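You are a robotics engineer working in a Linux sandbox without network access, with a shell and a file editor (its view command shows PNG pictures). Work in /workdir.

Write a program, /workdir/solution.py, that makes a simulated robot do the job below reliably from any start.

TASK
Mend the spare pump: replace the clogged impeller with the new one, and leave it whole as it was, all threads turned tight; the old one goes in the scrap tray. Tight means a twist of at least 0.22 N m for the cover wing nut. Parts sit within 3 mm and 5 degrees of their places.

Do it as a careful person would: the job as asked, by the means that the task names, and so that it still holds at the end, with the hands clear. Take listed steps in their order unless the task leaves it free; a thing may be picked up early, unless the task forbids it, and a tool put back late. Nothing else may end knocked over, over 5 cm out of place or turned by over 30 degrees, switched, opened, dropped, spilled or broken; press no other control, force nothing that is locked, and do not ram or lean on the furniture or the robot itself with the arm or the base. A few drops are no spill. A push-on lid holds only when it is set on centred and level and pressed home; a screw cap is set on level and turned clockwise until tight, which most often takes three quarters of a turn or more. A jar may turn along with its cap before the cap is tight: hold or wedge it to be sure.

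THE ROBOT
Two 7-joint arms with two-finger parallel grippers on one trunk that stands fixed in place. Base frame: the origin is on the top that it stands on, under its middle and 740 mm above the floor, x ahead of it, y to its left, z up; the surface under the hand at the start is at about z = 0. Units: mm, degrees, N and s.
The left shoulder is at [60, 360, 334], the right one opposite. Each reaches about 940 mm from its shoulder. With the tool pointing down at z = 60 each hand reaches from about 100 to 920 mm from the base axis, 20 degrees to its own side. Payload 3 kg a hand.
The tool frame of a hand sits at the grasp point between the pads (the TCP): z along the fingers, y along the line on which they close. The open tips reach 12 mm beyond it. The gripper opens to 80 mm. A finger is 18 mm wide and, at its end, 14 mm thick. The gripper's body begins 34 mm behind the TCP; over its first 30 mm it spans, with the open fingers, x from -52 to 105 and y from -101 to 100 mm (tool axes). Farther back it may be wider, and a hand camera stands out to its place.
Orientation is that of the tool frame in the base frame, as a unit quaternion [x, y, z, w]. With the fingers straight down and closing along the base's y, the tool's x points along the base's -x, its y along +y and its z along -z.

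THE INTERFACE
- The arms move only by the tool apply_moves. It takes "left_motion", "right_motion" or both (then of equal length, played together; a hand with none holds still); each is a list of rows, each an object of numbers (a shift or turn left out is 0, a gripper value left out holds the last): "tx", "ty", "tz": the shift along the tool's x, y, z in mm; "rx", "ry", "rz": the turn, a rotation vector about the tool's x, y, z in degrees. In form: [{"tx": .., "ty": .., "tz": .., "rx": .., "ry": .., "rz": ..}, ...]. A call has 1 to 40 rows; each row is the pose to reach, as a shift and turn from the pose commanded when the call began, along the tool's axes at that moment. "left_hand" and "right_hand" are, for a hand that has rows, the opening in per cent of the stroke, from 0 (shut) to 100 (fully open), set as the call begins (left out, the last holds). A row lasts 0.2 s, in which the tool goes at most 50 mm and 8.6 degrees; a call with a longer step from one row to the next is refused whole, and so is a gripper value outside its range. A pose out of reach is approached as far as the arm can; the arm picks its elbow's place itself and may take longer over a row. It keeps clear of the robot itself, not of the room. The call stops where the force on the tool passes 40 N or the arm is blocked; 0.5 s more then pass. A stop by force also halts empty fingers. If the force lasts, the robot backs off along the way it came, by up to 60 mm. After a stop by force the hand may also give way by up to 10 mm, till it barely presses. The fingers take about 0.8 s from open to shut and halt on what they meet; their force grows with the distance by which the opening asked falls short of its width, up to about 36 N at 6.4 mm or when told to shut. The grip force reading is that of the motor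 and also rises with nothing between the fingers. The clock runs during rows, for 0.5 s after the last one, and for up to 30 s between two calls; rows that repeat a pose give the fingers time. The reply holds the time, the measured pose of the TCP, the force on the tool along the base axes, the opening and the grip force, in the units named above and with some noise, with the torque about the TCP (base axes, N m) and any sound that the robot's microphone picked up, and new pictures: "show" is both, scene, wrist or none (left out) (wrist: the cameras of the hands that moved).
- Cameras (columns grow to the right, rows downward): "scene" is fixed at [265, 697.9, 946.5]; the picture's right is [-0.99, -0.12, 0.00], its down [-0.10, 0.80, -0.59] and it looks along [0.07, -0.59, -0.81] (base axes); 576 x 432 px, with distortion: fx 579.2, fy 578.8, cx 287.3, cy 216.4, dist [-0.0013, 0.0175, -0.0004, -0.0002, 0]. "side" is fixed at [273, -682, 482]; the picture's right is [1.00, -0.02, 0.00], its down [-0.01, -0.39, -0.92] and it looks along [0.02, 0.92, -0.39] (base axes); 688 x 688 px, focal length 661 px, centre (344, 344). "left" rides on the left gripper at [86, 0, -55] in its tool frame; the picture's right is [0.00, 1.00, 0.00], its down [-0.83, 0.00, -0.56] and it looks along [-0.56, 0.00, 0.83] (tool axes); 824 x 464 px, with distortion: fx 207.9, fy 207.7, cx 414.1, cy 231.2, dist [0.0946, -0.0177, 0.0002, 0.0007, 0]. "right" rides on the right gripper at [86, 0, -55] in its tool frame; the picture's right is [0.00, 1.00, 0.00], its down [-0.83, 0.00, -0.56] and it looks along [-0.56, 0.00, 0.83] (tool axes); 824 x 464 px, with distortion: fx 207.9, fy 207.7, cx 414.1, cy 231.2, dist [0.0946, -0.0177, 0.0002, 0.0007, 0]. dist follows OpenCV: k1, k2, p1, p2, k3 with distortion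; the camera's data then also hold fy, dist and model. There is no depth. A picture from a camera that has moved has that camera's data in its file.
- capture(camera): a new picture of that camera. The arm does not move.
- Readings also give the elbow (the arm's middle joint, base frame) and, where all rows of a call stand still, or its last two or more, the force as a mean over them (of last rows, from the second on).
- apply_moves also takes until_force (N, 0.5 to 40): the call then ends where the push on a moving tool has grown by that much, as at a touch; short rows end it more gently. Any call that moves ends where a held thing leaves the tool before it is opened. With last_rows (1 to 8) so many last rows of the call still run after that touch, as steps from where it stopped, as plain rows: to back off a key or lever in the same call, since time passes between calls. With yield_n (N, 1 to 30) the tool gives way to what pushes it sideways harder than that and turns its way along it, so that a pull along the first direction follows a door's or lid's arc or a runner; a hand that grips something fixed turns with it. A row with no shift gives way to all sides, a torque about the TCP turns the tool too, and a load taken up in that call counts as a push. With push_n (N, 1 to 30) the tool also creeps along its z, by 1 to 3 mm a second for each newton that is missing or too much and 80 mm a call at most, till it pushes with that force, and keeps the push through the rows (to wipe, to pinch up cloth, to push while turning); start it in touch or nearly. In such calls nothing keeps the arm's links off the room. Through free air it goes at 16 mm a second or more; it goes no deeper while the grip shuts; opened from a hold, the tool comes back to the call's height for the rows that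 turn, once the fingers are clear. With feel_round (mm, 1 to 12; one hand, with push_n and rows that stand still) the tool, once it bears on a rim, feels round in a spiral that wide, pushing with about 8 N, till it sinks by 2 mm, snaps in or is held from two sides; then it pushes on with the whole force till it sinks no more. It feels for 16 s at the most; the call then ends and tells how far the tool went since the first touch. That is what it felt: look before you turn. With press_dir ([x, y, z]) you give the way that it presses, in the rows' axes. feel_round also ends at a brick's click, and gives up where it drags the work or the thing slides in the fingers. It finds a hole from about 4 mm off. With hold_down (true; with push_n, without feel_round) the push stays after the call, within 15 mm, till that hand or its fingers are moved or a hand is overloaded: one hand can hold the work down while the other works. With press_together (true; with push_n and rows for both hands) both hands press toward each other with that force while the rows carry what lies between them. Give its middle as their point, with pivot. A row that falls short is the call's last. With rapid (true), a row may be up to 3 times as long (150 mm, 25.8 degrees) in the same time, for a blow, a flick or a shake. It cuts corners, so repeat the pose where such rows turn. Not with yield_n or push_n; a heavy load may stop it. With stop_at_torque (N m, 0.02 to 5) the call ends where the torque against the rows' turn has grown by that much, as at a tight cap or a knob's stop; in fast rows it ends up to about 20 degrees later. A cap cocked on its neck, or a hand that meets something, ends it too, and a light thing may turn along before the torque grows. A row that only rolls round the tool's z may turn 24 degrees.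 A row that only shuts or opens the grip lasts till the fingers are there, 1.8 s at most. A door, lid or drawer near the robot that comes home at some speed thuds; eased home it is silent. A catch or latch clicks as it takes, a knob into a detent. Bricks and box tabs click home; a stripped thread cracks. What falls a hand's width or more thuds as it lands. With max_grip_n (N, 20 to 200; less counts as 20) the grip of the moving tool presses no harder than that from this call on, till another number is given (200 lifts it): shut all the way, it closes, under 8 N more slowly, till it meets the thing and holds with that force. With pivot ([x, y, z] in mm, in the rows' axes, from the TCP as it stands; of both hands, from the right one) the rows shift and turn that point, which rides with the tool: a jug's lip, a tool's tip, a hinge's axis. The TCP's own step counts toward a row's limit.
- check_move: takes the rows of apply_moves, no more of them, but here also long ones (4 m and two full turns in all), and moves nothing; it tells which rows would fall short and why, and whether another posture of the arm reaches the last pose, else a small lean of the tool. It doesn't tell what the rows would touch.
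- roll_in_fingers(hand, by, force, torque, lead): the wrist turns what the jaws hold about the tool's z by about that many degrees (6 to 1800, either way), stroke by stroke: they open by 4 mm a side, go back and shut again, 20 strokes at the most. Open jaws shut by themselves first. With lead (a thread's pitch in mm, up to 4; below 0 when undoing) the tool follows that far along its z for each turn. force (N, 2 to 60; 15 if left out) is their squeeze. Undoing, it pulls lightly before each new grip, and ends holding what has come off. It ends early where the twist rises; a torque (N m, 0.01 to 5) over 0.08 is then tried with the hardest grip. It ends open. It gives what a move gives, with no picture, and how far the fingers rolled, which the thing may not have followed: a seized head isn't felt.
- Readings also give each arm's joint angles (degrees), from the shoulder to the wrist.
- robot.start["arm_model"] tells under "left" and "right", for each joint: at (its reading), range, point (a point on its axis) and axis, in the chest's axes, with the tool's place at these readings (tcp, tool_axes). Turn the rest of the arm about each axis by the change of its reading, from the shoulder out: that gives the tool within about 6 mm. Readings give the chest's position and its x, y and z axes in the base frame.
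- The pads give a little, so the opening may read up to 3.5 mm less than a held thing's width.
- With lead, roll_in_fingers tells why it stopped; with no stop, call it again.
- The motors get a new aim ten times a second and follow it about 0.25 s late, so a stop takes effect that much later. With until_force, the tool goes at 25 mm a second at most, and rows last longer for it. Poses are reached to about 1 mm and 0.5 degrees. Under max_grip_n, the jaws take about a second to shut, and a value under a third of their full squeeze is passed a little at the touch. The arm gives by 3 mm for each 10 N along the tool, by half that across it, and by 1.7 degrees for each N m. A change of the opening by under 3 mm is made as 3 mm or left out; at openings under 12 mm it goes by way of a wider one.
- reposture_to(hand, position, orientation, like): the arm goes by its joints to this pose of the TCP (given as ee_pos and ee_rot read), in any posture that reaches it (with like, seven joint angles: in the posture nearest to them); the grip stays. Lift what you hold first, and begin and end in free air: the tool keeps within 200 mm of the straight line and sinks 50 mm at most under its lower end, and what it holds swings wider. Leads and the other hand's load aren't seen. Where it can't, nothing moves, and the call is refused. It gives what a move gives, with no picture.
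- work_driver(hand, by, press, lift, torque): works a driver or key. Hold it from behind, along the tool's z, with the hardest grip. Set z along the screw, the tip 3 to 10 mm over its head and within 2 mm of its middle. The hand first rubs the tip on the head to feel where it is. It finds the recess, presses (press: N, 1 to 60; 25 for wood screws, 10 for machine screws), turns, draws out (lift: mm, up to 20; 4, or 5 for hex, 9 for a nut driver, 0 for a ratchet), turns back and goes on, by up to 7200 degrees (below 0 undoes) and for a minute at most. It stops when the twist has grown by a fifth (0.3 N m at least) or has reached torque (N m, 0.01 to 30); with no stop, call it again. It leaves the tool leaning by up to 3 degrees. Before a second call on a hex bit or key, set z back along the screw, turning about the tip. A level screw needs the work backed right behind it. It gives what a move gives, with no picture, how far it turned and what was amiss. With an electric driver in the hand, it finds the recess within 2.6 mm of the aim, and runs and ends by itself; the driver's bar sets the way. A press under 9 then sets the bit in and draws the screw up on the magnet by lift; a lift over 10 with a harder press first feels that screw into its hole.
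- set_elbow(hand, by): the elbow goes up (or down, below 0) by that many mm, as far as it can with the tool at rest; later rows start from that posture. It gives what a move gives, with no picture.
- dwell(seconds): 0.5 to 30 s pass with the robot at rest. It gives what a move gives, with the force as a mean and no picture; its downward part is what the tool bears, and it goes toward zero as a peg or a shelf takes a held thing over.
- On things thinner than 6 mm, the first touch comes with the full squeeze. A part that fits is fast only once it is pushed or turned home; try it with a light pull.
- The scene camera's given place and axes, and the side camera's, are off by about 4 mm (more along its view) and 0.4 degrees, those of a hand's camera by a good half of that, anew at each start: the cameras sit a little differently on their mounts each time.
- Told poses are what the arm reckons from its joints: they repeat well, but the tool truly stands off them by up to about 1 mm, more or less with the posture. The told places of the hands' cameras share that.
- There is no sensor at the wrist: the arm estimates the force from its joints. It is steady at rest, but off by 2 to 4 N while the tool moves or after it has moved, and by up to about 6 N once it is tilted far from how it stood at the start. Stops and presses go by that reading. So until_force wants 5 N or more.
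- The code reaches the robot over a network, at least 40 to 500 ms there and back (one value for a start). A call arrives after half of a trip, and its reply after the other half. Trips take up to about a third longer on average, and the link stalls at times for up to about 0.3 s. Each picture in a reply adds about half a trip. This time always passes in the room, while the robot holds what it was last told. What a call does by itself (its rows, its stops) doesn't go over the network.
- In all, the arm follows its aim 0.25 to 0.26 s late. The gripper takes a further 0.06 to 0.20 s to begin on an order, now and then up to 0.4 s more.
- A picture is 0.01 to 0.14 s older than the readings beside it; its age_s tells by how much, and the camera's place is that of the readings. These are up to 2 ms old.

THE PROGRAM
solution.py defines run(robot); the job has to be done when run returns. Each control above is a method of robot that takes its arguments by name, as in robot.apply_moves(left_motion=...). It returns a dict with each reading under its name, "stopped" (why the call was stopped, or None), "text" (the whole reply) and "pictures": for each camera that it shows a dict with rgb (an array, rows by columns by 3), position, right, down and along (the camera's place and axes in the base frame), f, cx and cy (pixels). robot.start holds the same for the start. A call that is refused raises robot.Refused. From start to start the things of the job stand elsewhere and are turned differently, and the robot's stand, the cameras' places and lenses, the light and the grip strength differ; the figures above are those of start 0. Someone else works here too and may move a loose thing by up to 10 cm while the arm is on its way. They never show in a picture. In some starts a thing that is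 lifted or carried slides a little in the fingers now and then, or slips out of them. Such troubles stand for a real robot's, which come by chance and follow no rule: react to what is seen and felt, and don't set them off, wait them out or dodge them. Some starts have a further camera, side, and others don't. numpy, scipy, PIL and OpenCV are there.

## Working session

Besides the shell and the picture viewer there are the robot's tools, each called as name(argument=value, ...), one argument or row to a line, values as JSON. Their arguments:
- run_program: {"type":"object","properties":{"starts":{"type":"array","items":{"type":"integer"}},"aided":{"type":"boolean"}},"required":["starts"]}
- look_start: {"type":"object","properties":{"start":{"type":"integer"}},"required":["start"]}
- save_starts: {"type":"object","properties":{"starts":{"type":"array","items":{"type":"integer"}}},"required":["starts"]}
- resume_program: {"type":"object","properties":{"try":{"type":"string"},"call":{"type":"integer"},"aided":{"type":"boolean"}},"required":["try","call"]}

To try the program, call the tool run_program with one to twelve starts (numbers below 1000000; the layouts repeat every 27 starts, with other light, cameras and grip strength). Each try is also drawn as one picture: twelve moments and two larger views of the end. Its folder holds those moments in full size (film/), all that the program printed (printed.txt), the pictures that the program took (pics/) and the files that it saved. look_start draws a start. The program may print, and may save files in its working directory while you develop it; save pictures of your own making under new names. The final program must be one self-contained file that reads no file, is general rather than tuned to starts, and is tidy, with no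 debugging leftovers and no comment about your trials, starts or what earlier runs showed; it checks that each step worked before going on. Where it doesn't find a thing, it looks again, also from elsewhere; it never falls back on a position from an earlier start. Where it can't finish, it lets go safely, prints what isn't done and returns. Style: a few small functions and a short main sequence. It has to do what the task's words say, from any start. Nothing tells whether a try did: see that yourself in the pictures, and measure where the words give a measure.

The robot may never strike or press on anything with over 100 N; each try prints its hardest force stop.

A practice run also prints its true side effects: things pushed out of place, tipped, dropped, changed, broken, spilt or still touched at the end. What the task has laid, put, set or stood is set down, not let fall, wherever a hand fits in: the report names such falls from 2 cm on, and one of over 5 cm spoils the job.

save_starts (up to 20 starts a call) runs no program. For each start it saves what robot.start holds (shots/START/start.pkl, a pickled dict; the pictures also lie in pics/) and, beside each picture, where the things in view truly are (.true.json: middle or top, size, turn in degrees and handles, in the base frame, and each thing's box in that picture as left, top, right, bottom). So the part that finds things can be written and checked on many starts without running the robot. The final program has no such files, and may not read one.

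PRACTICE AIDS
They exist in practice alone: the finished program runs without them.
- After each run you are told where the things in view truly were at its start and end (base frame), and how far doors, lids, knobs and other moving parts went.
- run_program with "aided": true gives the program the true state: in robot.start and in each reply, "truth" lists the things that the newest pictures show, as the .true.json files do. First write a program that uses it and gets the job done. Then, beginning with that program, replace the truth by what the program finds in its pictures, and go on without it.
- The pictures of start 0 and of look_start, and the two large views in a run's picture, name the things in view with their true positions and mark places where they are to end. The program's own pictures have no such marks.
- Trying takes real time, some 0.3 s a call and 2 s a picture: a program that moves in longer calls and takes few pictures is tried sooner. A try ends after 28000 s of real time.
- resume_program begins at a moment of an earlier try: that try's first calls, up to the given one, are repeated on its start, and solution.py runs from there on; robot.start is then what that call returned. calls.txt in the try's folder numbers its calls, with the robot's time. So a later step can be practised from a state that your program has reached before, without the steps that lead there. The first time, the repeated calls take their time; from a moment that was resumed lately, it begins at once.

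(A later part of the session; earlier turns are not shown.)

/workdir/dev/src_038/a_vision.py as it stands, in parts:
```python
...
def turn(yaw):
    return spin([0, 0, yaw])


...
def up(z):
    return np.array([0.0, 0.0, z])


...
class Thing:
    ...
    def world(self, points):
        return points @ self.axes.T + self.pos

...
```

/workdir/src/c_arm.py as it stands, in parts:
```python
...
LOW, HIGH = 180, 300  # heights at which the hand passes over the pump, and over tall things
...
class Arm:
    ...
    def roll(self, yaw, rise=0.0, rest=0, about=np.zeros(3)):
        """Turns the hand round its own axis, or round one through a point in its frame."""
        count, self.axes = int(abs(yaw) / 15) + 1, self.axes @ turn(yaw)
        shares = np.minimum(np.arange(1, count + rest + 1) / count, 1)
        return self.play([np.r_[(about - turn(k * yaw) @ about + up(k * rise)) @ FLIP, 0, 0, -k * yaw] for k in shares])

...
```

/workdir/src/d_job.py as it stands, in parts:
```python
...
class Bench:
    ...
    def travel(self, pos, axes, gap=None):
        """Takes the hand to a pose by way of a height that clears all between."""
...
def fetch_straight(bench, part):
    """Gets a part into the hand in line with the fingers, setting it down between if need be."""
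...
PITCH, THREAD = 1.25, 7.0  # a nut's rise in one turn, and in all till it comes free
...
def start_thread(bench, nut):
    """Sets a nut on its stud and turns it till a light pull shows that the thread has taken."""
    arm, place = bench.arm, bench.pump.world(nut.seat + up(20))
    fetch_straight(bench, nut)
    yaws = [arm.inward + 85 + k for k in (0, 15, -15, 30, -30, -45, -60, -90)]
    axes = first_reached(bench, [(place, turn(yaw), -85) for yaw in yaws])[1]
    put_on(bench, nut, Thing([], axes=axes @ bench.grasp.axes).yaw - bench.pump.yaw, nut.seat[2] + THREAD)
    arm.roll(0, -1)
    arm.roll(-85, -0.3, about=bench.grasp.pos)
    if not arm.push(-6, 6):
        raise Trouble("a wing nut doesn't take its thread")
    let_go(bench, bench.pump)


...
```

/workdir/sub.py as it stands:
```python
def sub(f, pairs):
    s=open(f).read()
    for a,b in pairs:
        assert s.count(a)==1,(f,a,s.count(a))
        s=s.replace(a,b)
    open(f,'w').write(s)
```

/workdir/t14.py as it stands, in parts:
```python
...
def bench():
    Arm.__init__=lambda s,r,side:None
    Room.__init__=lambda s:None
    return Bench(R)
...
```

```bash
cd /workdir && cat lg.sh; cat dev/hook.py | head -100; ls runs/044_start88; wc -l runs/044_start88/*.txt; W=200 ./lg.sh 044_start88 690 800 | cut -c1-200 | head -130
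```

```text
#!/bin/bash
# lg.sh run from to : compact log
awk -v a=${2:-0} -v b=${3:-99999} '/^#/{n=substr($1,2)+0} n>=a&&n<=b' runs/$1/log.txt | sed -E "s/ t=0\.[0-9]//; s/ tilt=0(\.[0-9])?( |$)/ /g; s/\(right hand\)|\(left hand\)//; s/stopped in row/row/; s/, /,/g; s/ +/ /g" | cut -c1-${W:-170}


# ================= development hook (not part of the final program)
import pickle, json, time, traceback, sys, os
np.set_printoptions(suppress=True, precision=1, linewidth=250)
_LOG = open('log.txt', 'w'); _S = dict(n=0, truth=[], pic=0, views=[])
def log(*a): print(*a, file=_LOG, flush=True)
def _who():
    names = [f.name for f in traceback.extract_stack()[:-2] if f.name not in ('play', 'call', '<module>', 'run', '_run', '_run_code', '_run_module_as_main', '_brefit', 'attempt', '_dplay', 'wrapped', '<lambda>', '<listcomp>')]
    return '>'.join(names[-3:])
def _watch(truth, hand):
    now, count = {}, {}
    for t in truth:
        k = count[t['name']] = count.get(t['name'], 0) + 1
        c = np.array(t.get('centre', t.get('top')), float)
        now[t['name'], k] = (c, t.get('yaw', 0), t.get('tilt', 0), hand.local(c), t.get('yaw', 0) - hand.yaw, t.get('foot_top_z'))
    for key, b in now.items():
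        a = _S.setdefault('was', {}).setdefault(key, b)
        world = np.linalg.norm(a[0] - b[0]) > 2.5 or abs(fold(a[1] - b[1], 0, 360)) > 4 or abs(a[2] - b[2]) > 2
        inhand = np.linalg.norm(a[3] - b[3]) > 2.0 or abs(fold(a[4] - b[4], 0, 360)) > 3 or abs(a[2] - b[2]) > 2
        if world and inhand and not ('crank' in _who() and b[2] < 2 and np.linalg.norm((a[0] - b[0])[:2]) < 2 and 'nut' in key[0]):
            log(f"      MOVED {key[0]} {a[0]} y{a[1]:.0f} t{a[2]} -> {b[0]} y{b[1]:.0f} t{b[2]} z{b[5]} | hand {a[3]} y{fold(a[4],0,360):.0f} -> {b[3]} y{fold(b[4],0,360):.0f}")
        _S['was'][key] = b
class _Robot:
    def __init__(s, r): s.r, s.start, s.Refused = r, r.start, r.Refused
    def __getattr__(s, name):
        def call(**kw):
            res = getattr(s.r, name)(**kw); _S['n'] += 1
            if name == 'check_move':
                if 'every row' not in res['text']: log('   check', res['text'].split('(row')[1][:70])
                return res
            side = kw.get('hand') or ('left' if 'left_motion' in kw else 'right')
            if res.get('truth') is not None and res.get('pictures'): _S['truth'] = res['truth']
            if side + '_ee_pos' not in res: return res
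            g = lambda k: res[side + '_' + k]
            h = Thing([], axes=Rotation.from_quat(g('ee_rot')).as_matrix() @ FLIP)
            extra = [l[:160] for l in res['text'].split('\n') if l and not l.startswith(('left_', 'right_', 'chest', 'time_s', 'right joints allow', 'left joints allow', 'Picture', 'picture'))]
            extra = [l.replace('the force on the tool changed by as much as was asked', 'TOUCH').split('; the commanded')[0] for l in extra]
            log(f"#{_S['n']} {res['time_s']:.1f} {_who()} p={g('ee_pos')} y={h.yaw:.1f} t={h.tilt:.1f} F={g('force')} Mz={g('moment')[2]} gap={g('finger_gap')} q3={g('joint angles')[2]:.0f}", extra or '')
            if res.get('truth') is not None and _S.get('watch', True):
                _watch(s.r.check_move(**{side + '_motion': [{'tx': 0.0}]})['truth'], Thing([], g('ee_pos'), h.axes))
            for cam, p in (res.get('pictures') or {}).items():
                _S['pic'] += 1
                b = _S.get('bench')
                _S['views'].append(dict(n=_S['n'], cam=cam, ee_pos=g('ee_pos'), ee_rot=g('ee_rot'), gap=g('finger_gap'), truth=res.get('truth'), who=_who(),
                    meta={k: v for k, v in p.items() if k != 'rgb'}, mount=b.arm.camera.mount.copy() if b and b.arm else np.zeros(6), wood=b.arm.camera.wood if b and b.arm else None))
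            return res
        return call
_NAMES = {'pump': 'pump cover', 'scrap tray': 'scrap', 'cover': 'pump cover', 'wing nut': 'cover wing nut'}
def _truth(part):
    c = [t for t in _S['truth'] if t['name'] == _NAMES.get(part.name, part.name)]
    if not c or (part.name == 'pump' and part.shape is not CLOSED_PUMP): return ''
    t = min(c, key=lambda t: np.linalg.norm(np.array(t.get('centre', t.get('top'))[:2]) - part.pos[:2]))
    p = np.r_[t.get('centre', t.get('top'))[:2], t.get('foot_top_z', [0])[0] - 80 * (part.name == 'pump')]
    off = {'pump': 90, 'cover': 90}.get(part.name, 21.8 if 'imp' in part.name else 0)
    e = part.pos - p
    return f"err={e} eyaw={fold(part.yaw - t['yaw'] - off, 0, part.period or 1):.0f} tilt={t.get('tilt')}" + (' !!' if np.abs(e).max() > 2.5 or t.get('tilt', 0) > 2 else '')
_refit = Bench.refit
def _brefit(s, part, view, slack=ON_A_TOP, trials=(), least=GOOD):
    _S['q'] = None
    q = _refit(s, part, view, slack, trials, least)
    log(f"      FIT {part.name} q={_S['q']:.2f}{'' if q else ' POOR'} n={len(trials)} at {part.pos} yaw={part.yaw:.1f} tilt={part.tilt:.1f}", _truth(part))
    return q
Bench.refit = _brefit
_best = best_pose
def best_pose(bench, part, choices, sweeps=()):
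    r = _best(bench, part, choices, sweeps)
    t = Thing([], axes=r[1]); log(f"      POSE {part.name} clear={clearances(bench, part, [r])[0]:.0f} yaw={t.yaw:.0f} tilt={t.tilt:.0f} at {r[0]}")
    return r
_fit = fit
def fit(thing, views, *a, **k):
    q = _S['q'] = _fit(thing, views, *a, **k)
    if k.get('calibrate'): log(f'      CAL q={q:.2f}', np.round(views[0].camera.mount, 2).tolist())
    return q
_print = print
def print(*a, **k):
    if 'file' not in k: _print('      SAY', *a, file=_LOG, flush=True)
    _print(*a, **k)
_init = Bench.__init__
def _binit(s, robot): _init(s, robot); _S['bench'] = s
Bench.__init__ = _binit
_run = run
def run(robot):
    t0 = time.process_time()
    try: _run(_Robot(robot))
    except Exception:
        log(traceback.format_exc()); print('FAILED', traceback.format_exc()[-400:])
    pickle.dump(_S['views'], open('views.pkl', 'wb'))
    log('END cpu', round(time.process_time() - t0))
calls.txt
film
film.png
log.txt
pics
printed.txt
solution.py
views.pkl
  798 runs/044_start88/calls.txt
  519 runs/044_start88/log.txt
   12 runs/044_start88/printed.txt
 1329 total
```

```bash
cd /workdir && sed -n 285,345p src/d_job.py
```

```text
def close_on(bench, part, axes, slack=ON_A_TOP):
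    """Lowers the open hand round the part, looking as it goes, and shuts it."""
    arm, top = bench.arm, part.axes[:, 2]
    bench.travel(part.hold(axes) + up(28), axes, part.opening)
    least = GOOD if part.tilt < 45 else 0.5
    if not bench.refit(part, bench.look(), slack, least=least):
        bench.settle(part, None)
        raise Trouble(f'the {part.name} is not where it was')
    if part.axes[:, 2] @ top < 0:
        raise Trouble(f'the {part.name} lies the other way round')
    arm.go(part.hold(axes) + up(25), axes, 0.9)
    arm.push(arm.hand.pos[2] - part.hold(axes)[2], 8, 5)
    if arm.hand.pos[2] > part.hold(axes)[2] + 2 or not bench.refit(part, bench.look(), slack, least=least):
        raise Trouble(f"the fingers don't get round the {part.name}")
    arm.go(part.hold(axes), axes, 0.6)
    arm.grip(0)
    bench.held, bench.grasp = part, Thing([], arm.hand.local(part.pos), arm.hand.axes.T @ part.axes)
    if arm.read('finger_gap') < part.width - 2.5 or part.host is bench.pump and not held_straight(bench):
        raise Trouble(f"the {part.name} isn't gripped well")


def held_straight(bench):
    """Whether the fingers hold the part by its hub, and in line with them."""
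    return bench.grasp.tilt < 4 and abs(bench.arm.read('finger_gap') - bench.held.width) < 2.5


def check_grasp(bench, view):
    """Measures how the held part sits in the fingers, where it may have slid; tells whether it could."""
    part, hand, grasp = bench.held, view.hand, bench.grasp
    if bench.arm.read('finger_gap') < 2:
        raise Trouble(f'the {part.name} is no longer in the fingers')
    score = bench.refit(part, view, IN_FINGERS)
    if score < 0.82:
        slips = [(hand.world(np.array([x, 0, z])), hand.axes @ attitude(yaw, lean))
                 for x, z, yaw, lean in grid((-5, 0, 5), (-7, 0), range(-24, 25, 8), (-16, 0, 16)).reshape(-1, 4)]
        trials = [Thing(part.shape, pos + axes @ grasp.pos, axes @ grasp.axes) for pos, axes in slips]
        score = bench.refit(part, view, SLID, trials, max(score + 0.08, GOOD)) or score
    bench.grasp = Thing([], hand.local(part.pos), hand.axes.T @ part.axes)
    return score > 0


def let_go(bench, host):
    """Opens the fingers round the part where it now rests, and draws them up."""
    part, hand = bench.held, bench.arm.hand
    part.pos, part.axes = hand.world(bench.grasp.pos), turn(Thing([], axes=hand.axes @ bench.grasp.axes).yaw)
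    bench.settle(part, host)
    bench.held = None
    bench.arm.grip(part.opening)
    bench.arm.go(bench.arm.hand.pos + up(35))


def righting_lean(held):
    """The lean of the hand that brings a part, held with these axes, nearest to upright on the bench."""
    return np.clip(np.degrees(np.arctan2(-held[0, 2], held[2, 2])), -22, 42)


def pick_up(bench, part):
    """Takes a part from the bench, with the hand turned as it will need to be on the pump.

    A fallen part is taken with the hand leaning so that leaning the other way will stand it up.
```

```bash
cd /workdir && tail -150 runs/044_start88/log.txt | sed -E "s/ t=0\.[0-9]//; s/, /,/g; s/ +/ /g" | cut -c1-190 | head -110; sed -n 262,285p src/d_job.py
```

```text
 FIT pump q=0.90 n=0 at [195.4 199.3 0. ] yaw=0.1 tilt=0.0 
 FIT shaft cap q=0.98 n=2 at [195.4 199.2 97. ] yaw=0.1 tilt=0.0 err=[ 0.4 -0.8 0. ] eyaw=0 tilt=0
#328 646.8 look_from>travel>go p=[195.4,199.0,180.4] y=90.2 F=[1.6,-1.1,0.1] Mz=0.1 gap=40.2 q3=13 
#329 650.1 look_from>travel>go p=[501.2,-159.0,193.4] y=90.2 F=[1.0,-1.4,0.7] Mz=0.18 gap=40.2 q3=-8 
#330 651.2 look_from>look>look p=[501.0,-158.7,193.6] y=90.2 F=[0.6,-1.5,0.6] Mz=0.16 gap=40.2 q3=-8 
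 FIT cover q=0.92 n=0 at [ 500. -159.9 0. ] yaw=0.4 tilt=0.0 err=[-1. 0.1 0. ] eyaw=0 tilt=0
 POSE cover clear=55 yaw=90 tilt=0 at [ 500. -159.9 42.5]
#332 657.8 close_on>travel>go p=[499.2,-159.7,70.8] y=90.2 F=[2.1,-0.4,0.1] Mz=0.47 gap=64.0 q3=-8 
#333 658.9 close_on>look>look p=[499.2,-159.8,70.9] y=90.2 F=[2.1,-0.4,0.1] Mz=0.48 gap=64.0 q3=-8 
 FIT cover q=0.89 n=0 at [ 500.1 -159.6 0. ] yaw=0.3 tilt=0.0 err=[-0.9 0.4 0. ] eyaw=0 tilt=0
#334 660.4 pick_up>close_on>go p=[500.5,-159.3,67.3] y=90.2 F=[1.7,-0.7,0.3] Mz=0.21 gap=64.0 q3=-7 
#335 662.3 pick_up>close_on>push p=[501.0,-159.7,42.4] y=90.2 F=[1.6,-0.8,-0.1] Mz=0.31 gap=64.0 q3=-6 
#336 663.4 close_on>look>look p=[500.9,-159.7,42.5] y=90.2 F=[1.6,-0.9,-0.1] Mz=0.31 gap=64.0 q3=-6 
 FIT cover q=0.86 n=0 at [ 500.1 -159.6 0. ] yaw=0.3 tilt=0.0 err=[-0.9 0.4 0. ] eyaw=0 tilt=0
#337 664.8 pick_up>close_on>go p=[500.0,-159.1,42.5] y=90.2 F=[1.6,-1.2,-0.2] Mz=0.19 gap=64.0 q3=-6 
#338 666.5 pick_up>close_on>grip p=[499.9,-159.2,42.4] y=90.2 F=[0.6,-1.6,0.1] Mz=0.2 gap=37.8 q3=-6 
#339 668.2 look_from>travel>go p=[499.0,-159.3,180.0] y=90.1 F=[1.5,-0.6,-3.2] Mz=0.13 gap=37.8 q3=-9 
#340 671.7 look_from>travel>go p=[193.6,198.0,176.7] y=90.4 F=[0.8,-0.3,-2.6] Mz=0.09 gap=37.8 q3=12 
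#341 672.8 look_from>travel>go p=[195.9,199.1,170.2] y=89.8 F=[0.9,-1.0,-3.4] Mz=0.31 gap=37.8 q3=12 
#342 673.9 look_from>look>look p=[196.1,199.0,169.9] y=89.8 F=[1.0,-0.9,-3.4] Mz=0.35 gap=37.8 q3=12 
 FIT pump q=0.90 n=0 at [195.1 199.5 0. ] yaw=0.2 tilt=0.0 
 FIT cover q=0.93 n=0 at [196.4 198.1 127.5] yaw=0.1 tilt=0.1 err=[ 0.4 -0.9 0.5] eyaw=0 tilt=0
#343 676.2 mount>put_on>go p=[194.6,200.2,146.3] y=89.8 F=[1.0,-0.7,-3.2] Mz=0.13 gap=37.8 q3=12 
#344 680.1 mount>put_on>push p=[195.0,200.8,122.5] y=89.8 F=[0.9,-2.0,-1.2] Mz=0.33 gap=37.8 q3=11 ['stopped in row 15 (right hand): TOUCH']
#345 681.4 mount>let_go>grip p=[195.0,200.9,122.6] y=89.8 F=[1.3,-1.8,0.8] Mz=0.37 gap=64.0 q3=11 
#346 682.5 mount>let_go>go p=[195.0,201.0,157.8] y=89.8 F=[0.4,-0.9,-0.9] Mz=0.14 gap=64.0 q3=12 
#347 683.6 look_from>travel>go p=[195.0,199.3,164.0] y=90.3 F=[2.4,-1.1,1.1] Mz=0.17 gap=64.0 q3=13 
#348 684.6 look_from>look>look p=[194.7,199.4,164.0] y=90.3 F=[2.3,-1.5,0.7] Mz=0.22 gap=64.0 q3=13 
 FIT pump q=0.86 n=0 at [195.4 199.6 0. ] yaw=-0.0 tilt=0.0 err=[ 0.4 -1.4 0. ] eyaw=-0 tilt=0
 FIT cover q=0.90 n=40 at [195.4 199.8 79.9] yaw=-0.1 tilt=0.0 err=[ 0.4 -1.2 -0.1] eyaw=-0 tilt=0
#350 687.6 look_from>travel>go p=[194.6,198.8,180.0] y=89.8 F=[1.5,-0.6,-0.7] Mz=0.15 gap=64.0 q3=13 
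#351 690.6 look_from>travel>go p=[442.0,-79.0,190.1] y=90.0 F=[1.0,-1.4,1.2] Mz=0.05 gap=64.0 q3=-2 
#352 691.7 look_from>look>look p=[440.7,-78.4,189.6] y=90.0 F=[1.0,-1.4,0.1] Mz=0.15 gap=64.0 q3=-2 
 FIT wing nut q=0.91 n=0 at [440.6 -79.6 0. ] yaw=89.8 tilt=0.0 err=[-0.4 -0.6 0. ] eyaw=-0 tilt=0
 POSE wing nut clear=25 yaw=90 tilt=0 at [440.6 -79.6 13.5]
#354 699.2 close_on>travel>go p=[440.8,-79.0,41.9] y=90.0 F=[1.6,-1.4,1.7] Mz=0.27 gap=48.0 q3=-2 
#355 700.3 close_on>look>look p=[440.6,-79.2,42.0] y=90.0 F=[1.6,-1.4,1.7] Mz=0.27 gap=48.0 q3=-2 
 FIT wing nut q=0.91 n=0 at [440.7 -79.2 0. ] yaw=89.8 tilt=0.0 err=[-0.3 -0.2 0. ] eyaw=-0 tilt=0
#356 701.7 pick_up>close_on>go p=[440.4,-79.2,37.8] y=89.5 F=[1.8,-0.9,0.3] Mz=0.32 gap=48.0 q3=-2 
#357 703.6 pick_up>close_on>push p=[440.9,-79.1,13.3] y=89.5 F=[2.0,-0.9,0.2] Mz=0.3 gap=48.0 q3=-2 
#358 704.7 close_on>look>look p=[440.8,-79.1,13.4] y=89.5 F=[2.0,-0.9,0.1] Mz=0.3 gap=48.0 q3=-2 
 FIT wing nut q=0.90 n=0 at [440.7 -79.2 0. ] yaw=89.4 tilt=0.0 err=[-0.3 -0.2 0. ] eyaw=-1 tilt=0
#359 706.1 pick_up>close_on>go p=[440.8,-79.1,13.4] y=89.5 F=[2.0,-0.9,0.1] Mz=0.3 gap=48.0 q3=-2 
#360 707.6 pick_up>close_on>grip p=[440.7,-79.3,13.3] y=89.6 F=[1.7,-1.5,0.4] Mz=0.11 gap=16.0 q3=-1 
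 check 3: the arm would meet the other arm; short by 200.0 mm and 0.0 degree
 check 3: the arm would meet the other arm; short by 16.0 mm and 3.0 degrees
 check 5: the arm would meet the robot's body; short by 0.0 mm and 28.0 degr
 check 3: the arm would meet the other arm; short by 25.0 mm and 5.0 degrees
 check 5: the arm would meet the robot's body; short by 0.0 mm and 43.0 degr
 check 3: the arm would meet the robot's body; short by 0.0 mm and 12.0 degr
 check 3: the arm would meet the robot's body; short by 0.0 mm and 26.0 degr
 check 2: the arm would meet the robot's body; short by 6.0 mm and 0.0 degre
 SAY Trouble: the right arm can't get at the place
#369 710.3 regroup>grip p=[440.7,-79.3,13.3] y=89.6 F=[1.7,-1.5,0.4] Mz=0.11 gap=16.0 q3=-1 
#370 713.0 regroup>push p=[440.5,-79.0,38.7] y=89.6 F=[0.0,-1.0,0.8] Mz=0.27 gap=16.0 q3=-2 
#371 714.7 regroup>go p=[439.9,-79.1,180.6] y=89.6 F=[0.2,-1.1,0.2] Mz=0.15 gap=16.0 q3=-2 
 check 3: the arm would meet the other arm; short by 181.0 mm and 0.0 degree
 check 3: the arm would meet the other arm; short by 13.0 mm and 3.0 degrees
 check 5: the arm would meet the robot's body; short by 0.0 mm and 27.0 degr
 check 3: the arm would meet the other arm; short by 20.0 mm and 5.0 degrees
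 check 5: the arm would meet the robot's body; short by 0.0 mm and 43.0 degr
 check 3: the arm would meet the robot's body; short by 0.0 mm and 11.0 degr
 check 3: the arm would meet the robot's body; short by 0.0 mm and 26.0 degr
 check 2: the arm would meet the robot's body; short by 6.0 mm and 0.0 degre
 SAY Trouble: the right arm can't get at the place
#381 717.5 regroup>grip p=[440.2,-79.0,180.1] y=89.6 F=[0.1,-1.0,0.0] Mz=0.16 gap=16.0 q3=-2 
#382 718.6 regroup>go p=[440.2,-79.0,180.1] y=89.6 F=[0.2,-1.0,0.1] Mz=0.16 gap=16.0 q3=-2 
 check 3: the arm would meet the other arm; short by 187.0 mm and 0.0 degree
 check 3: the arm would meet the other arm; short by 13.0 mm and 3.0 degrees
 check 5: the arm would meet the robot's body; short by 0.0 mm and 27.0 degr
 check 3: the arm would meet the other arm; short by 21.0 mm and 5.0 degrees
 check 5: the arm would meet the robot's body; short by 0.0 mm and 43.0 degr
 check 3: the arm would meet the robot's body; short by 0.0 mm and 11.0 degr
 check 3: the arm would meet the robot's body; short by 0.0 mm and 26.0 degr
 check 2: the arm would meet the robot's body; short by 6.0 mm and 0.0 degre
 SAY Trouble: the right arm can't get at the place
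#392 721.6 regroup>grip p=[440.2,-79.0,180.1] y=89.6 F=[0.2,-1.0,0.1] Mz=0.16 gap=16.0 q3=-2 
#393 722.7 regroup>go p=[440.2,-79.0,180.1] y=89.6 F=[0.2,-1.1,0.1] Mz=0.15 gap=16.0 q3=-2 
 check 3: the arm would meet the other arm; short by 187.0 mm and 0.0 degree
 check 3: the arm would meet the other arm; short by 13.0 mm and 3.0 degrees
 check 5: the arm would meet the robot's body; short by 0.0 mm and 27.0 degr
 check 3: the arm would meet the other arm; short by 21.0 mm and 5.0 degrees
 check 5: the arm would meet the robot's body; short by 0.0 mm and 43.0 degr
 check 3: the arm would meet the robot's body; short by 0.0 mm and 11.0 degr
 check 3: the arm would meet the robot's body; short by 0.0 mm and 26.0 degr
 check 2: the arm would meet the robot's body; short by 6.0 mm and 0.0 degre
 SAY Trouble: the right arm can't get at the place
#403 725.6 regroup>grip p=[440.2,-79.0,180.1] y=89.6 F=[0.2,-1.1,0.1] Mz=0.16 gap=16.0 q3=-2 
#404 726.7 regroup>go p=[440.2,-78.9,180.2] y=89.6 F=[0.2,-1.1,0.1] Mz=0.16 gap=16.0 q3=-2 
 check 3: the arm would meet the other arm; short by 185.0 mm and 0.0 degree
 check 3: the arm would meet the other arm; short by 13.0 mm and 3.0 degrees
 check 5: the arm would meet the robot's body; short by 0.0 mm and 27.0 degr
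 check 3: the arm would meet the other arm; short by 20.0 mm and 5.0 degrees
 check 5: the arm would meet the robot's body; short by 0.0 mm and 43.0 degr
 check 3: the arm would meet the robot's body; short by 0.0 mm and 11.0 degr
 check 3: the arm would meet the robot's body; short by 0.0 mm and 26.0 degr
 check 2: the arm would meet the robot's body; short by 6.0 mm and 0.0 degre
 SAY Trouble: the right arm can't get at the place
#414 729.7 regroup>grip p=[440.2,-79.0,180.1] y=89.6 F=[0.2,-1.1,0.0] Mz=0.17 gap=16.0 q3=-2 
#415 730.8 regroup>go p=[440.2,-79.0,180.1] y=89.6 F=[0.2,-1.1,0.0] Mz=0.18 gap=16.0 q3=-2 
 check 3: the arm would meet the other arm; short by 187.0 mm and 0.0 degree
 check 3: the arm would meet the other arm; short by 13.0 mm and 3.0 degrees
 check 5: the arm would meet the robot's body; short by 0.0 mm and 27.0 degr
 check 3: the arm would meet the other arm; short by 21.0 mm and 5.0 degrees
 check 5: the arm would meet the robot's body; short by 0.0 mm and 43.0 degr
 check 3: the arm would meet the robot's body; short by 0.0 mm and 11.0 degr
 check 3: the arm would meet the robot's body; short by 0.0 mm and 26.0 degr
 check 2: the arm would meet the robot's body; short by 6.0 mm and 0.0 degre
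 SAY Trouble: the right arm can't get at the place
#425 733.6 regroup>grip p=[440.2,-79.0,180.1] y=89.6 F=[0.2,-1.0,0.1] Mz=0.16 gap=16.0 q3=-2 
    raise Trouble(f"the {arm.side} arm can't get at the place")


def clearances(bench, part, poses):
    """How far the hand, open round the part, keeps from other things and from the bench at each pose."""
    room = bench.room_for(part)
    points = grid(range(-108, 55, 8), range(-102, 103, 8), (-12, 0, 12, 24, 34, 40, 56, 80, 110)).reshape(-1, 3)
    points = points[Thing(fingers(part.opening) + PALM + BRACKETS).holds(points, 2)]
    if part is bench.held:
        points = np.vstack([points, Thing(part.shape, bench.grasp.pos, bench.grasp.axes).outline()[::3]])
    hands = (points @ axes.T + pos for pos, axes in poses)
    return np.array([min(room(hand).min(), hand[points[:, 2] > 30, 2].min()) for hand in hands])


def best_pose(bench, part, choices, sweeps=()):
    """Of choices (place, axes, cost) for the hand round a part, the one in reach with most room for least cost."""
    arm, poses = bench.arm, [choice[:2] for choice in choices]
    clear = clearances(bench, part, poses)
    costs = [cost + 0.03 * abs(arm.angles(axes)[2] - arm.inward) + 30 * bench.snagged(pos, axes)
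             for pos, axes, cost in choices]
    order = np.argsort(costs - np.interp(clear, (-100, 0, 8, 22), (-800, 0, 12, 20)))
    return first_reached(bench, [(*poses[k], *sweeps) for k in order[:200]])[:2]
```

```bash
cd /workdir && grep -n "class Room" -A95 src/a_vision.py; cat src/b_parts.py; for s in 7 34 223 61; do echo == $s; grep -n "start_thread\|check" runs/044_start$s/log.txt | sed -E "s/ t=0\.[0-9]//; s/, /,/g; s/ +/ /g" | cut -c1-150 | grep -B8 -A3 "start_thread>roll" | head -24; done
```

```text
326:class Room:
327-    """Whatever stands on the bench: all space through which no view has seen the wood or the red tray."""
328-    CELL, CORNER, SIZE = 6, np.array([-60, -660, 9]), np.array([135, 221, 24])
329-
330-    def __init__(self):
331-        self.cells = self.CORNER + self.CELL * grid(*map(range, self.SIZE))
332-        self.filled = np.ones(self.SIZE, bool)
333-        self.on_bench, self.from_tall = np.ones(self.SIZE[1], bool), np.zeros(self.SIZE[:2])
334-
335-    def carve(self, view):
336-        """Frees the cells behind which the view shows the bench or the tray."""
337-        cells = self.cells[self.filled]
338-        self.filled[self.filled] = view.shows('wood', cells)[0] + view.shows('red', cells)[0] < 0.7
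339-
340-    def survey(self, pump):
341-        """Takes any wide thing ahead of the robot, but for the pump, to be tall and to lean back."""
342-        foot, places = ndimage.binary_closing(self.filled[..., 0], iterations=2), self.cells[:, :, 0, :2]
343-        self.on_bench = ndimage.binary_opening(~foot, np.ones((20, 10))).any(0)
344-        foot &= self.on_bench & (places[..., 0] > 300) & (np.linalg.norm(places - pump.pos[:2], axis=-1) > 110)
345-        tall = np.logical_or.accumulate(ndimage.binary_opening(foot, np.ones((10, 10))), 0)
346-        tall[-1] = True
347-        self.from_tall = ndimage.distance_transform_edt(~tall)
348-
349-    def read(self, field, points):
350-        index = np.moveaxis((points - self.CORNER) / self.CELL, -1, 0)
351-        return self.CELL * ndimage.map_coordinates(field, index[:field.ndim], order=1, mode='nearest')
352-
353-    def is_low(self, start, end):
354-        """Whether these ways of the hand keep away from all that is taller than the pump."""
355-        return self.read(self.from_tall, np.linspace(start, end, 12)).min(0) > 125
356-
357-    def distances(self, things, spare):
358-        """A function that tells how far points lie from all that stands there, with these things and but for one.
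359-
360-        Filled cells that are high up count only over or near something that stands on the bench.
361-        """
362-        filled, low = ndimage.binary_opening(self.filled, np.ones((2, 2, 1))), self.cells[..., 2] < 75
363-        filled &= low | ndimage.binary_dilation(filled[..., 0] & self.on_bench, iterations=8)[..., None]
364-        filled = ndimage.binary_propagation(filled & low, mask=filled)
365-        filled[self.from_tall < 2] = True
366-        if spare.host == 'bench':
367-            filled[np.linalg.norm(self.cells[:, :, 0, :2] - spare.pos[:2], axis=-1) < spare.radius + 12] = False
368-        for thing in things:
369-            index = np.round((thing.outline() - self.CORNER) / self.CELL).astype(int)
370-            filled[tuple(np.clip(index, 0, self.SIZE - 1).T)] = True
371-        filled = np.logical_or.accumulate(filled[..., ::-1], 2)[..., ::-1]
372-        field = ndimage.distance_transform_edt(~filled) - ndimage.distance_transform_edt(filled) - 0.5
373-        return lambda points: self.read(field, points)


# ---------------------------------------------------------------- the things of the job

def cover_shape(z):
    lugs = [box((-11.9, 11.9), (50, 81.4), (z + 6, z + 14), yaw) for yaw in (0, 180)]
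    return [Tube(55.75, z + 6, z + 14), Tube(18.9, z + 14, z + 51, 14.2)] + lugs


CASING = [Tube(55.75, 55, 86, 42.7), Tube(50, 4, 66, sharp=False), box((-73.8, 73.8), (-73.8, 73.8), (0, 7))] + [
    solid for yaw in (0, 180) for solid in (box((-11.1, 11.1), (50, 78.5), (71, 86), yaw),
                                            box((50, 105), (-15, 15), (57, 87), yaw, sharp=False),
                                            box((45, 72), (-24, 24), (15, 50), yaw, sharp=False))]
OPEN_PUMP = CASING + [Tube(4.9, 66, 104.3), Tube(3.9, 86, 104.1, at=(0, 68)), Tube(3.9, 86, 104.1, at=(0, -68))]
CLOSED_PUMP = CASING + cover_shape(80)
WING = [(6.5, 0), (8, 0), (19.1, 13.4), (19.1, 18.3), (17.1, 22), (11, 22), (6.5, 11)]
NUT = [Tube(8.4, 0, 10.7, 4.1), Plate(WING, (-1.9, 1.9)), Plate(WING, (-1.9, 1.9), 180)]
IMPELLER = [Tube(35.9, 0, 3), Tube(10.9, 3, 29.9, 5.3)] + [
    box((10, 34.9), (-5.35, -2.85), (3, 11.6), yaw) for yaw in range(0, 360, 60)]
TRAY = [box((-long, long), (wide - 3, wide), (0, 27.5), yaw + half)
        for long, wide, yaw in ((74.5, 59.5, 0), (59.5, 74.5, 90)) for half in (0, 180)]


class Part(Thing):
    """A thing to be found: a patch of colour of some radius at some level, alike after a turn by its period.

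    It is gripped at a height over its foot, where it has a width, and the snug opening just clears it.
    On the pump its foot lies at its seat. Its host is the pump, 'bench' or 'hand', or None while it is lost.
    """

    def __init__(self, name, shape, colour, radius, level, period, grip=0, width=0, snug=0, seat=(0, 0, 0)):
        super().__init__(shape)
        self.name, self.colour, self.radius, self.level, self.period = name, colour, radius, level, period
        self.grip, self.width, self.snug, self.seat = grip, width, snug, np.array(seat, float)
        self.host = None

    @property
    def opening(self):
        """How wide the fingers open round the part: there is little room on the pump."""
        return self.snug if isinstance(self.host, Part) else max(self.snug, 48)

    def hold(self, axes):
        """Where a hand with these axes has to be to grip the part, standing or fallen."""
        foot = self.pos if self.tilt < 45 else np.r_[self.world(up(11))[:2], self.outline()[:, 2].min() - 1]
        return foot + up(self.grip - 6 + 8 * abs(axes[2, 0])) + 6 * axes[:, 2]


def by_its_hole(cap, view, before):
    """The cap's ends differ only by the hole in its foot: its pose or the reverse, whichever the view shows."""
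    ends = cap, Thing(cap.shape, cap.world(up(cap.shape[0].z1)), cap.axes @ spin([180, 0, 0]))
    near, far = sorted(ends, key=lambda end: end.local(view.eye)[2])
    if near.local(view.eye)[2] > -0.45 * np.linalg.norm(view.eye - near.pos):
        return max(ends, key=lambda end: end.axes[:, 2] @ before.axes[:, 2])
    ring = np.array([turn(angle)[:, 0] for angle in range(0, 360, 30)])
    middle, rim = (sample(view.image, view.project(near.world(r * ring))).mean() for r in (2.5, 7.7))
    return near if middle < 0.8 * rim else far
== 7
53: check 4: the arm would meet the other arm; short by 15.0 mm and 0.0 degrees
54: check 13: the arm would meet the robot's body; short by 13.0 mm and 0.0 deg
68: check 3: the arm would meet the other arm; short by 14.0 mm and 0.0 degrees
69: check 11: the arm would meet the robot's body; short by 20.0 mm and 0.0 deg
440: check 5: the arm would meet the robot's body; short by 0.0 mm and 9.0 degre
447:#390 647.1 start_thread>put_on>go p=[195.5,266.9,122.4] y=-170.5 F=[0.4,0.0,0.3] Mz=-0.03 gap=16.0 q3=19 
448:#391 648.1 start_thread>put_on>go p=[196.0,267.2,122.1] y=-170.5 F=[0.7,-0.5,-0.2] Mz=-0.03 gap=16.0 q3=19 
449:#392 649.8 start_thread>put_on>push p=[195.5,267.8,115.1] y=-170.4 F=[0.8,-0.7,-0.3] Mz=0.03 gap=16.0 q3=19 ['stopped in row 5 (right hand): TOUCH
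451:#393 650.6 screw_on>start_thread>roll p=[195.5,267.8,115.1] y=-170.4 F=[0.6,-1.8,1.4] Mz=0.04 gap=16.0 q3=19 
452:#394 652.4 screw_on>start_thread>roll p=[195.2,267.3,114.8] y=104.5 F=[-0.9,3.0,1.6] Mz=0.09 gap=16.0 q3=3 
453:#395 653.6 screw_on>start_thread>push p=[195.2,267.3,114.8] y=104.5 F=[0.5,0.8,-0.6] Mz=0.04 gap=16.0 q3=3 ['stopped in row 3 (right hand): TOUCH'
454:#396 654.8 start_thread>let_go>grip p=[196.0,266.4,114.9] y=104.7 F=[-0.4,-0.6,-1.2] Mz=0.02 gap=28.0 q3=3 
455:#397 655.6 start_thread>let_go>go p=[195.9,266.6,149.6] y=104.7 F=[0.4,-0.6,-0.4] Mz=-0.01 gap=28.0 q3=4 
456: check 3: the arm would meet the other arm; short by 14.0 mm and 0.0 degrees
457: check 12: the arm would meet the robot's body; short by 11.0 mm and 0.0 deg
471: check 3: the arm would meet the other arm; short by 13.0 mm and 0.0 degrees
472: check 11: the arm would meet the robot's body; short by 17.0 mm and 0.0 deg
501:#438 744.0 start_thread>put_on>go p=[195.2,130.7,121.0] y=174.4 F=[0.4,0.2,1.1] Mz=0.03 gap=16.0 q3=4 
502:#439 745.6 start_thread>put_on>push p=[195.5,131.7,114.6] y=174.4 F=[0.1,-1.1,-0.4] Mz=0.0 gap=16.0 q3=4 ['stopped in row 5 (right hand): TOUCH']
503:#440 746.4 screw_on>start_thread>roll p=[195.5,131.6,114.6] y=174.4 F=[-0.1,2.5,0.4] Mz=-0.01 gap=16.0 q3=4 
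504:#441 748.2 screw_on>start_thread>roll p=[194.9,130.8,114.2] y=89.5 F=[-1.0,5.3,0.5] Mz=0.09 gap=16.0 q3=-9 
505:#442 749.4 screw_on>start_thread>push p=[194.9,130.8,114.2] y=89.5 F=[-0.8,1.7,-0.5] Mz=0.11 gap=16.0 q3=-9 ['stopped in row 3 (right hand): TOUCH
506:#443 750.4 start_thread>let_go>grip p=[194.9,129.3,114.5] y=89.5 F=[-0.2,-0.4,-0.6] Mz=0.01 gap=28.0 q3=-9 
507:#444 751.2 start_thread>let_go>go p=[194.7,129.4,149.7] y=89.5 F=[-0.2,0.7,-1.1] Mz=0.0 gap=28.0 q3=-9 
== 34
457: check 5: the arm would meet the robot's body; short by 0.0 mm and 12.0 degr
464:#408 740.4 start_thread>put_on>go p=[193.7,269.0,120.8] y=-170.5 F=[-1.0,-1.7,1.5] Mz=0.11 gap=16.1 q3=17 
465:#409 741.7 start_thread>put_on>go p=[193.7,269.0,120.8] y=-170.5 F=[-1.0,-1.6,1.5] Mz=0.11 gap=16.1 q3=17 
466:#410 742.9 start_thread>put_on>go p=[192.6,269.5,120.8] y=-169.9 F=[-0.8,-1.5,1.0] Mz=0.0 gap=16.1 q3=18 
467:#411 744.2 start_thread>put_on>go p=[192.6,269.5,120.9] y=-169.9 F=[-0.8,-1.6,1.0] Mz=0.0 gap=16.1 q3=18 
468:#412 745.4 start_thread>put_on>go p=[192.6,268.4,121.0] y=-169.9 F=[-0.6,-1.2,0.1] Mz=0.03 gap=16.1 q3=18 
469:#413 747.1 start_thread>put_on>push p=[193.2,268.5,117.6] y=-169.9 F=[-0.5,-1.3,1.2] Mz=0.33 gap=16.1 q3=18 ['stopped in row 5 (right hand): TOUCH
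470:#414 758.7 screw_on>start_thread>put_on p=[193.6,267.9,114.3] y=-169.8 F=[-0.1,-0.7,2.0] Mz=0.21 gap=16.1 q3=18 ["right hand out of reach,approach
471:#415 759.8 screw_on>start_thread>roll p=[193.6,267.9,114.3] y=-169.8 F=[-0.5,-1.5,3.4] Mz=0.2 gap=16.1 q3=18 
472:#416 761.8 screw_on>start_thread>roll p=[194.4,269.3,114.0] y=105.0 F=[-1.3,-4.8,4.7] Mz=0.17 gap=16.1 q3=2 
473:#417 763.4 screw_on>start_thread>push p=[194.4,269.3,114.0] y=105.1 F=[-0.2,-1.2,0.8] Mz=0.18 gap=16.1 q3=2 ['stopped in row 4 (right hand): TOUCH
474:#418 764.6 start_thread>let_go>grip p=[194.5,269.2,113.9] y=105.1 F=[0.0,-1.5,0.8] Mz=0.17 gap=28.0 q3=2 
475:#419 765.6 start_thread>let_go>go p=[194.7,269.3,148.5] y=105.1 F=[0.3,-1.0,-0.3] Mz=-0.07 gap=28.0 q3=3 
--
477: check 4: the arm would meet the other arm; short by 9.0 mm and 0.0 degrees;
490: check 3: the arm would meet the other arm; short by 16.0 mm and 0.0 degrees
491: check 4: the arm would meet the other arm; short by 5.0 mm and 0.0 degrees;
502: check 3: the arm would meet the other arm; short by 15.0 mm and 0.0 degrees
503: check 12: the arm would meet the robot's body; short by 26.0 mm and 0.0 deg
530:#468 871.8 start_thread>put_on>go p=[193.2,131.2,121.4] y=174.8 F=[-0.5,-1.3,0.1] Mz=0.1 gap=16.1 q3=5 
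531:#469 873.0 start_thread>put_on>go p=[193.6,132.5,121.2] y=174.8 F=[-0.5,-1.9,-0.3] Mz=0.03 gap=16.1 q3=5 
532:#470 875.0 start_thread>put_on>push p=[193.7,132.3,114.4] y=174.8 F=[0.0,-0.9,0.8] Mz=0.11 gap=16.1 q3=5 ['stopped in row 6 (right hand): TOUCH']
533:#471 876.0 screw_on>start_thread>roll p=[193.6,132.3,114.4] y=174.8 F=[1.8,-2.8,3.4] Mz=0.12 gap=16.1 q3=5 
534:#472 878.0 screw_on>start_thread>roll p=[194.8,133.2,114.3] y=90.0 F=[0.8,-3.4,3.3] Mz=0.23 gap=16.1 q3=-8 
== 223
37: check 3: the arm would meet the robot's body; short by 12.0 mm and 0.0 degr
54: check 4: the arm would meet the other arm; short by 13.0 mm and 0.0 degrees
55: check 13: the arm would meet the robot's body; short by 11.0 mm and 0.0 deg
69: check 3: the arm would meet the other arm; short by 14.0 mm and 0.0 degrees
70: check 11: the arm would meet the robot's body; short by 18.0 mm and 0.0 deg
427: check 5: the arm would meet the robot's body; short by 0.0 mm and 12.0 degr
434:#378 676.8 start_thread>put_on>go p=[195.6,268.6,121.0] y=-170.0 F=[0.2,0.8,1.3] Mz=0.04 gap=15.8 q3=20 
435:#379 678.5 start_thread>put_on>push p=[195.7,268.3,114.5] y=-170.0 F=[-0.8,-0.1,0.5] Mz=0.09 gap=15.8 q3=20 ['stopped in row 5 (right hand): TOUCH
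436:#380 679.5 screw_on>start_thread>roll p=[195.7,268.3,114.5] y=-170.0 F=[-1.0,-0.7,2.8] Mz=0.09 gap=15.8 q3=20 
437:#381 681.4 screw_on>start_thread>roll p=[195.2,267.3,114.3] y=104.6 F=[-2.6,-1.0,3.2] Mz=-0.03 gap=15.8 q3=5 
438:#382 683.0 screw_on>start_thread>push p=[195.2,267.3,114.3] y=104.6 F=[-0.8,0.4,0.6] Mz=-0.03 gap=15.8 q3=5 ['stopped in row 4 (right hand): TOUCH
439:#383 684.1 start_thread>let_go>grip p=[196.4,267.4,114.1] y=104.6 F=[-0.5,-0.2,0.3] Mz=-0.05 gap=28.1 q3=5 
440:#384 685.1 start_thread>let_go>go p=[196.1,267.0,149.0] y=104.5 F=[-0.4,-0.2,-1.2] Mz=-0.05 gap=28.1 q3=5 
441: check 3: the arm would meet the other arm; short by 14.0 mm and 0.0 degrees
442: check 12: the arm would meet the robot's body; short by 12.0 mm and 0.0 deg
457: check 3: the arm would meet the other arm; short by 14.0 mm and 0.0 degrees
486:#424 780.0 start_thread>put_on>go p=[196.0,131.4,121.1] y=175.1 F=[0.0,-1.5,0.3] Mz=-0.03 gap=15.8 q3=1 
487:#425 781.8 start_thread>put_on>push p=[195.8,131.7,114.6] y=175.1 F=[-0.2,-0.5,0.8] Mz=0.07 gap=15.8 q3=1 ['stopped in row 5 (right hand): TOUCH']
488:#426 782.7 screw_on>start_thread>roll p=[195.8,131.7,114.6] y=175.1 F=[-0.6,-1.6,3.3] Mz=0.06 gap=15.8 q3=1 
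489:#427 784.7 screw_on>start_thread>roll p=[195.2,131.1,114.4] y=90.0 F=[-0.1,-1.5,3.7] Mz=0.06 gap=15.8 q3=-11 
490:#428 786.1 screw_on>start_thread>push p=[195.2,131.1,114.4] y=90.2 F=[-0.4,-0.4,0.6] Mz=-0.01 gap=15.8 q3=-11 ['stopped in row 4 (right hand): TOU
491:#429 787.3 start_thread>let_go>grip p=[195.2,131.1,114.3] y=90.2 F=[-0.5,-0.4,0.6] Mz=0.02 gap=28.1 q3=-11 
492:#430 788.2 start_thread>let_go>go p=[195.3,130.3,149.6] y=90.2 F=[-0.4,0.7,-0.4] Mz=-0.06 gap=28.1 q3=-12 
== 61
37: check 3: the arm would meet the robot's body; short by 12.0 mm and 0.0 degr
53: check 4: the arm would meet the other arm; short by 15.0 mm and 0.0 degrees
54: check 5: the arm would meet the other arm; short by 3.0 mm and 0.0 degrees;
74: check 3: the arm would meet the other arm; short by 14.0 mm and 0.0 degrees
75: check 11: the arm would meet the robot's body; short by 18.0 mm and 0.0 deg
473: check 5: the arm would meet the robot's body; short by 0.0 mm and 12.0 degr
482:#418 872.0 start_thread>put_on>go p=[195.1,268.7,121.5] y=-175.1 F=[0.7,-0.4,1.8] Mz=-0.05 gap=16.1 q3=2 
483:#419 874.2 start_thread>put_on>push p=[194.9,268.1,114.8] y=-175.1 F=[0.6,-0.8,0.7] Mz=-0.09 gap=16.1 q3=2 ['stopped in row 5 (right hand): TOUCH'
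484:#420 875.5 screw_on>start_thread>roll p=[194.9,268.2,114.8] y=-175.1 F=[0.3,-5.2,3.8] Mz=-0.07 gap=16.1 q3=2 
485:#421 877.9 screw_on>start_thread>roll p=[194.8,267.8,114.4] y=101.6 F=[-0.2,-1.7,3.5] Mz=-0.09 gap=16.1 q3=-13 
486:#422 879.7 screw_on>start_thread>push p=[194.8,267.8,114.4] y=101.4 F=[0.9,0.3,1.0] Mz=-0.15 gap=16.1 q3=-13 ['stopped in row 4 (right hand): TOUC
487:#423 881.6 start_thread>let_go>grip p=[195.9,267.9,114.2] y=101.4 F=[2.3,0.5,0.9] Mz=-0.12 gap=28.1 q3=-13 
488:#424 882.9 start_thread>let_go>go p=[195.8,267.6,149.3] y=100.1 F=[1.4,0.6,0.8] Mz=-0.1 gap=28.1 q3=-13 
489: check 3: the arm would meet the other arm; short by 15.0 mm and 0.0 degrees
490: check 12: the arm would meet the robot's body; short by 13.0 mm and 0.0 deg
504: check 3: the arm would meet the other arm; short by 14.0 mm and 0.0 degrees
505: check 12: the arm would meet the other arm; short by 20.0 mm and 0.0 degree
534:#465 990.4 start_thread>put_on>go p=[195.5,131.7,120.9] y=174.8 F=[1.8,-0.1,2.4] Mz=-0.17 gap=16.2 q3=-15 
535:#466 992.8 start_thread>put_on>push p=[195.2,132.0,113.9] y=174.8 F=[1.8,0.3,1.4] Mz=-0.12 gap=16.2 q3=-15 ['stopped in row 6 (right hand): TOUCH'
536:#467 994.1 screw_on>start_thread>roll p=[195.2,132.0,113.9] y=174.8 F=[1.6,-0.6,3.9] Mz=-0.16 gap=16.2 q3=-14 
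537:#468 996.4 screw_on>start_thread>roll p=[194.7,131.5,113.6] y=90.0 F=[-1.3,2.0,3.8] Mz=-0.09 gap=16.2 q3=-27 
538:#469 998.1 screw_on>start_thread>push p=[194.7,131.5,113.6] y=89.8 F=[0.1,0.0,1.7] Mz=-0.16 gap=16.2 q3=-27 ['stopped in row 3 (right hand): TOUCH
539:#470 999.6 start_thread>let_go>grip p=[195.0,130.4,113.8] y=90.4 F=[0.0,-0.3,1.9] Mz=-0.15 gap=28.1 q3=-27 
540:#471 1000.9 start_thread>let_go>go p=[195.2,130.5,149.4] y=90.3 F=[0.2,-0.1,1.1] Mz=-0.07 gap=28.1 q3=-29 
```

```bash
cd /workdir && python3 - <<'E'
from sub import sub
sub('src/d_job.py', [("""    arm, place = bench.arm, bench.pump.world(nut.seat + up(20))
    fetch_straight(bench, nut)
    yaws = [arm.inward + 85 + k for k in (0, 15, -15, 30, -30, -45, -60, -90)]
    axes = first_reached(bench, [(place, turn(yaw), -85) for yaw in yaws])[1]
""", """    arm, place = bench.arm, bench.pump.world(nut.seat + up(20))
    fetch_straight(bench, nut)
    bench.travel(bench.pump.world(up(LOW)), turn(arm.inward))
    _, axes, sweep = first_reached(bench, [(place, turn(arm.inward + yaw), sweep) for sweep in (-85, -70, -55, -40)
                                           for yaw in (85, 100, 70, 115, 55, 40, 25, -5)])
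"""), ("arm.roll(-85, -0.3, about=bench.grasp.pos)", "arm.roll(sweep, sweep / 360 * PITCH, about=bench.grasp.pos)")])
E
cat > dev/short.py <<'E'
_fr = first_reached
def first_reached(bench, plans):
    if 'start_thread' == traceback.extract_stack()[-2].name:
        plans = [p for p in plans if p[2] == (-40 if bench.held is bench.nuts[0] else -55)]
    return _fr(bench, plans)
E
./build.sh dev/short.py; awk 'length>120' src/*.py
```

```text
1343 solution.py
```

run_program(
  starts=[88,3],
  aided=true,
)

```text
start 88: the program ran to its end; ended at 1473 s after 1783 calls; force stops 0; side effects: none; picture: runs/045_start88/film.png
truly, at the start (base frame, mm): new impeller middle [119.0, -11.0, 15.0], turned -34.0 degrees; pump cover middle [195.0, 200.0, 106.0], turned -90.0 degrees; shaft cap middle [195.0, 200.0, 105.0], turned -90.0 degrees; cover wing nut middle [195.0, 268.0, 105.0], turned -90.0 degrees; cover wing nut middle [195.0, 132.0, 105.0], turned -90.0 degrees; scrap top [272.0, 10.0, 4.0], turned -96.0 degrees; pump leaflet middle [557.0, 267.0, 133.0], turned -79.0 degrees
truly, at the end (base frame, mm): new impeller middle [195.0, 202.0, 81.0], turned -151.0 degrees; pump cover middle [195.0, 201.0, 106.0], turned -91.0 degrees; shaft cap middle [195.0, 201.0, 105.0], turned -90.0 degrees; cover wing nut middle [196.0, 269.0, 105.0], turned -41.0 degrees; cover wing nut middle [194.0, 133.0, 105.0], turned -12.0 degrees; scrap top [272.0, 10.0, 4.0], turned -96.0 degrees; spare pump body middle [208.0, 201.0, 53.0], turned -91.0 degrees; scrap tray middle [272.0, 10.0, 14.0], turned -96.0 degrees; pump leaflet middle [557.0, 267.0, 133.0], turned -79.0 degrees
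Trouble: a wing nut isn't tight yet
Trouble: a wing nut isn't tight yet
Trouble: a wing nut isn't tight yet
Trouble: a wing nut isn't tight yet
Trouble: a wing nut isn't tight yet
Trouble: a wing nut isn't tight yet
Trouble: a wing nut isn't tight yet
Trouble: a wing nut isn't tight yet
Not done: tighten wing nut
Not done: tighten wing nut

start 3: the program ran to its end; ended at 1021 s after 913 calls; force stops 0; side effects: none; picture: runs/045_start3/film.png
truly, at the start (base frame, mm): new impeller middle [223.0, -61.0, 15.0], turned -81.0 degrees; pump cover middle [295.0, 150.0, 106.0], turned -90.0 degrees; cover wing nut middle [295.0, 218.0, 105.0], turned -90.0 degrees; cover wing nut middle [295.0, 82.0, 105.0], turned -90.0 degrees; scrap top [427.0, -68.0, 4.0], turned -85.0 degrees; pump leaflet middle [648.0, 115.0, 133.0], turned -84.0 degrees; scrap tray middle [427.0, -68.0, 14.0], turned -85.0 degrees; spare pump body middle [308.0, 150.0, 53.0], turned -90.0 degrees
truly, at the end (base frame, mm): new impeller middle [295.0, 150.0, 81.0], turned -90.0 degrees; pump cover middle [295.0, 150.0, 106.0], turned -90.0 degrees; shaft cap middle [295.0, 150.0, 105.0], turned -94.0 degrees; cover wing nut middle [295.0, 218.0, 105.0], turned -51.0 degrees; cover wing nut middle [294.0, 82.0, 105.0], turned -47.0 degrees; clogged impeller middle [428.0, -68.0, 19.0], turned -135.0 degrees; scrap top [427.0, -68.0, 4.0], turned -85.0 degrees; spare pump body middle [308.0, 150.0, 53.0], turned -90.0 degrees; scrap tray middle [427.0, -68.0, 14.0], turned -85.0 degrees; pump leaflet middle [648.0, 115.0, 133.0], turned -84.0 degrees; penlight middle [240.0, -210.0, 11.0], turned 1.0 degrees; grease tub middle [80.0, -170.0, 35.0], turned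 -86.0 degrees
```

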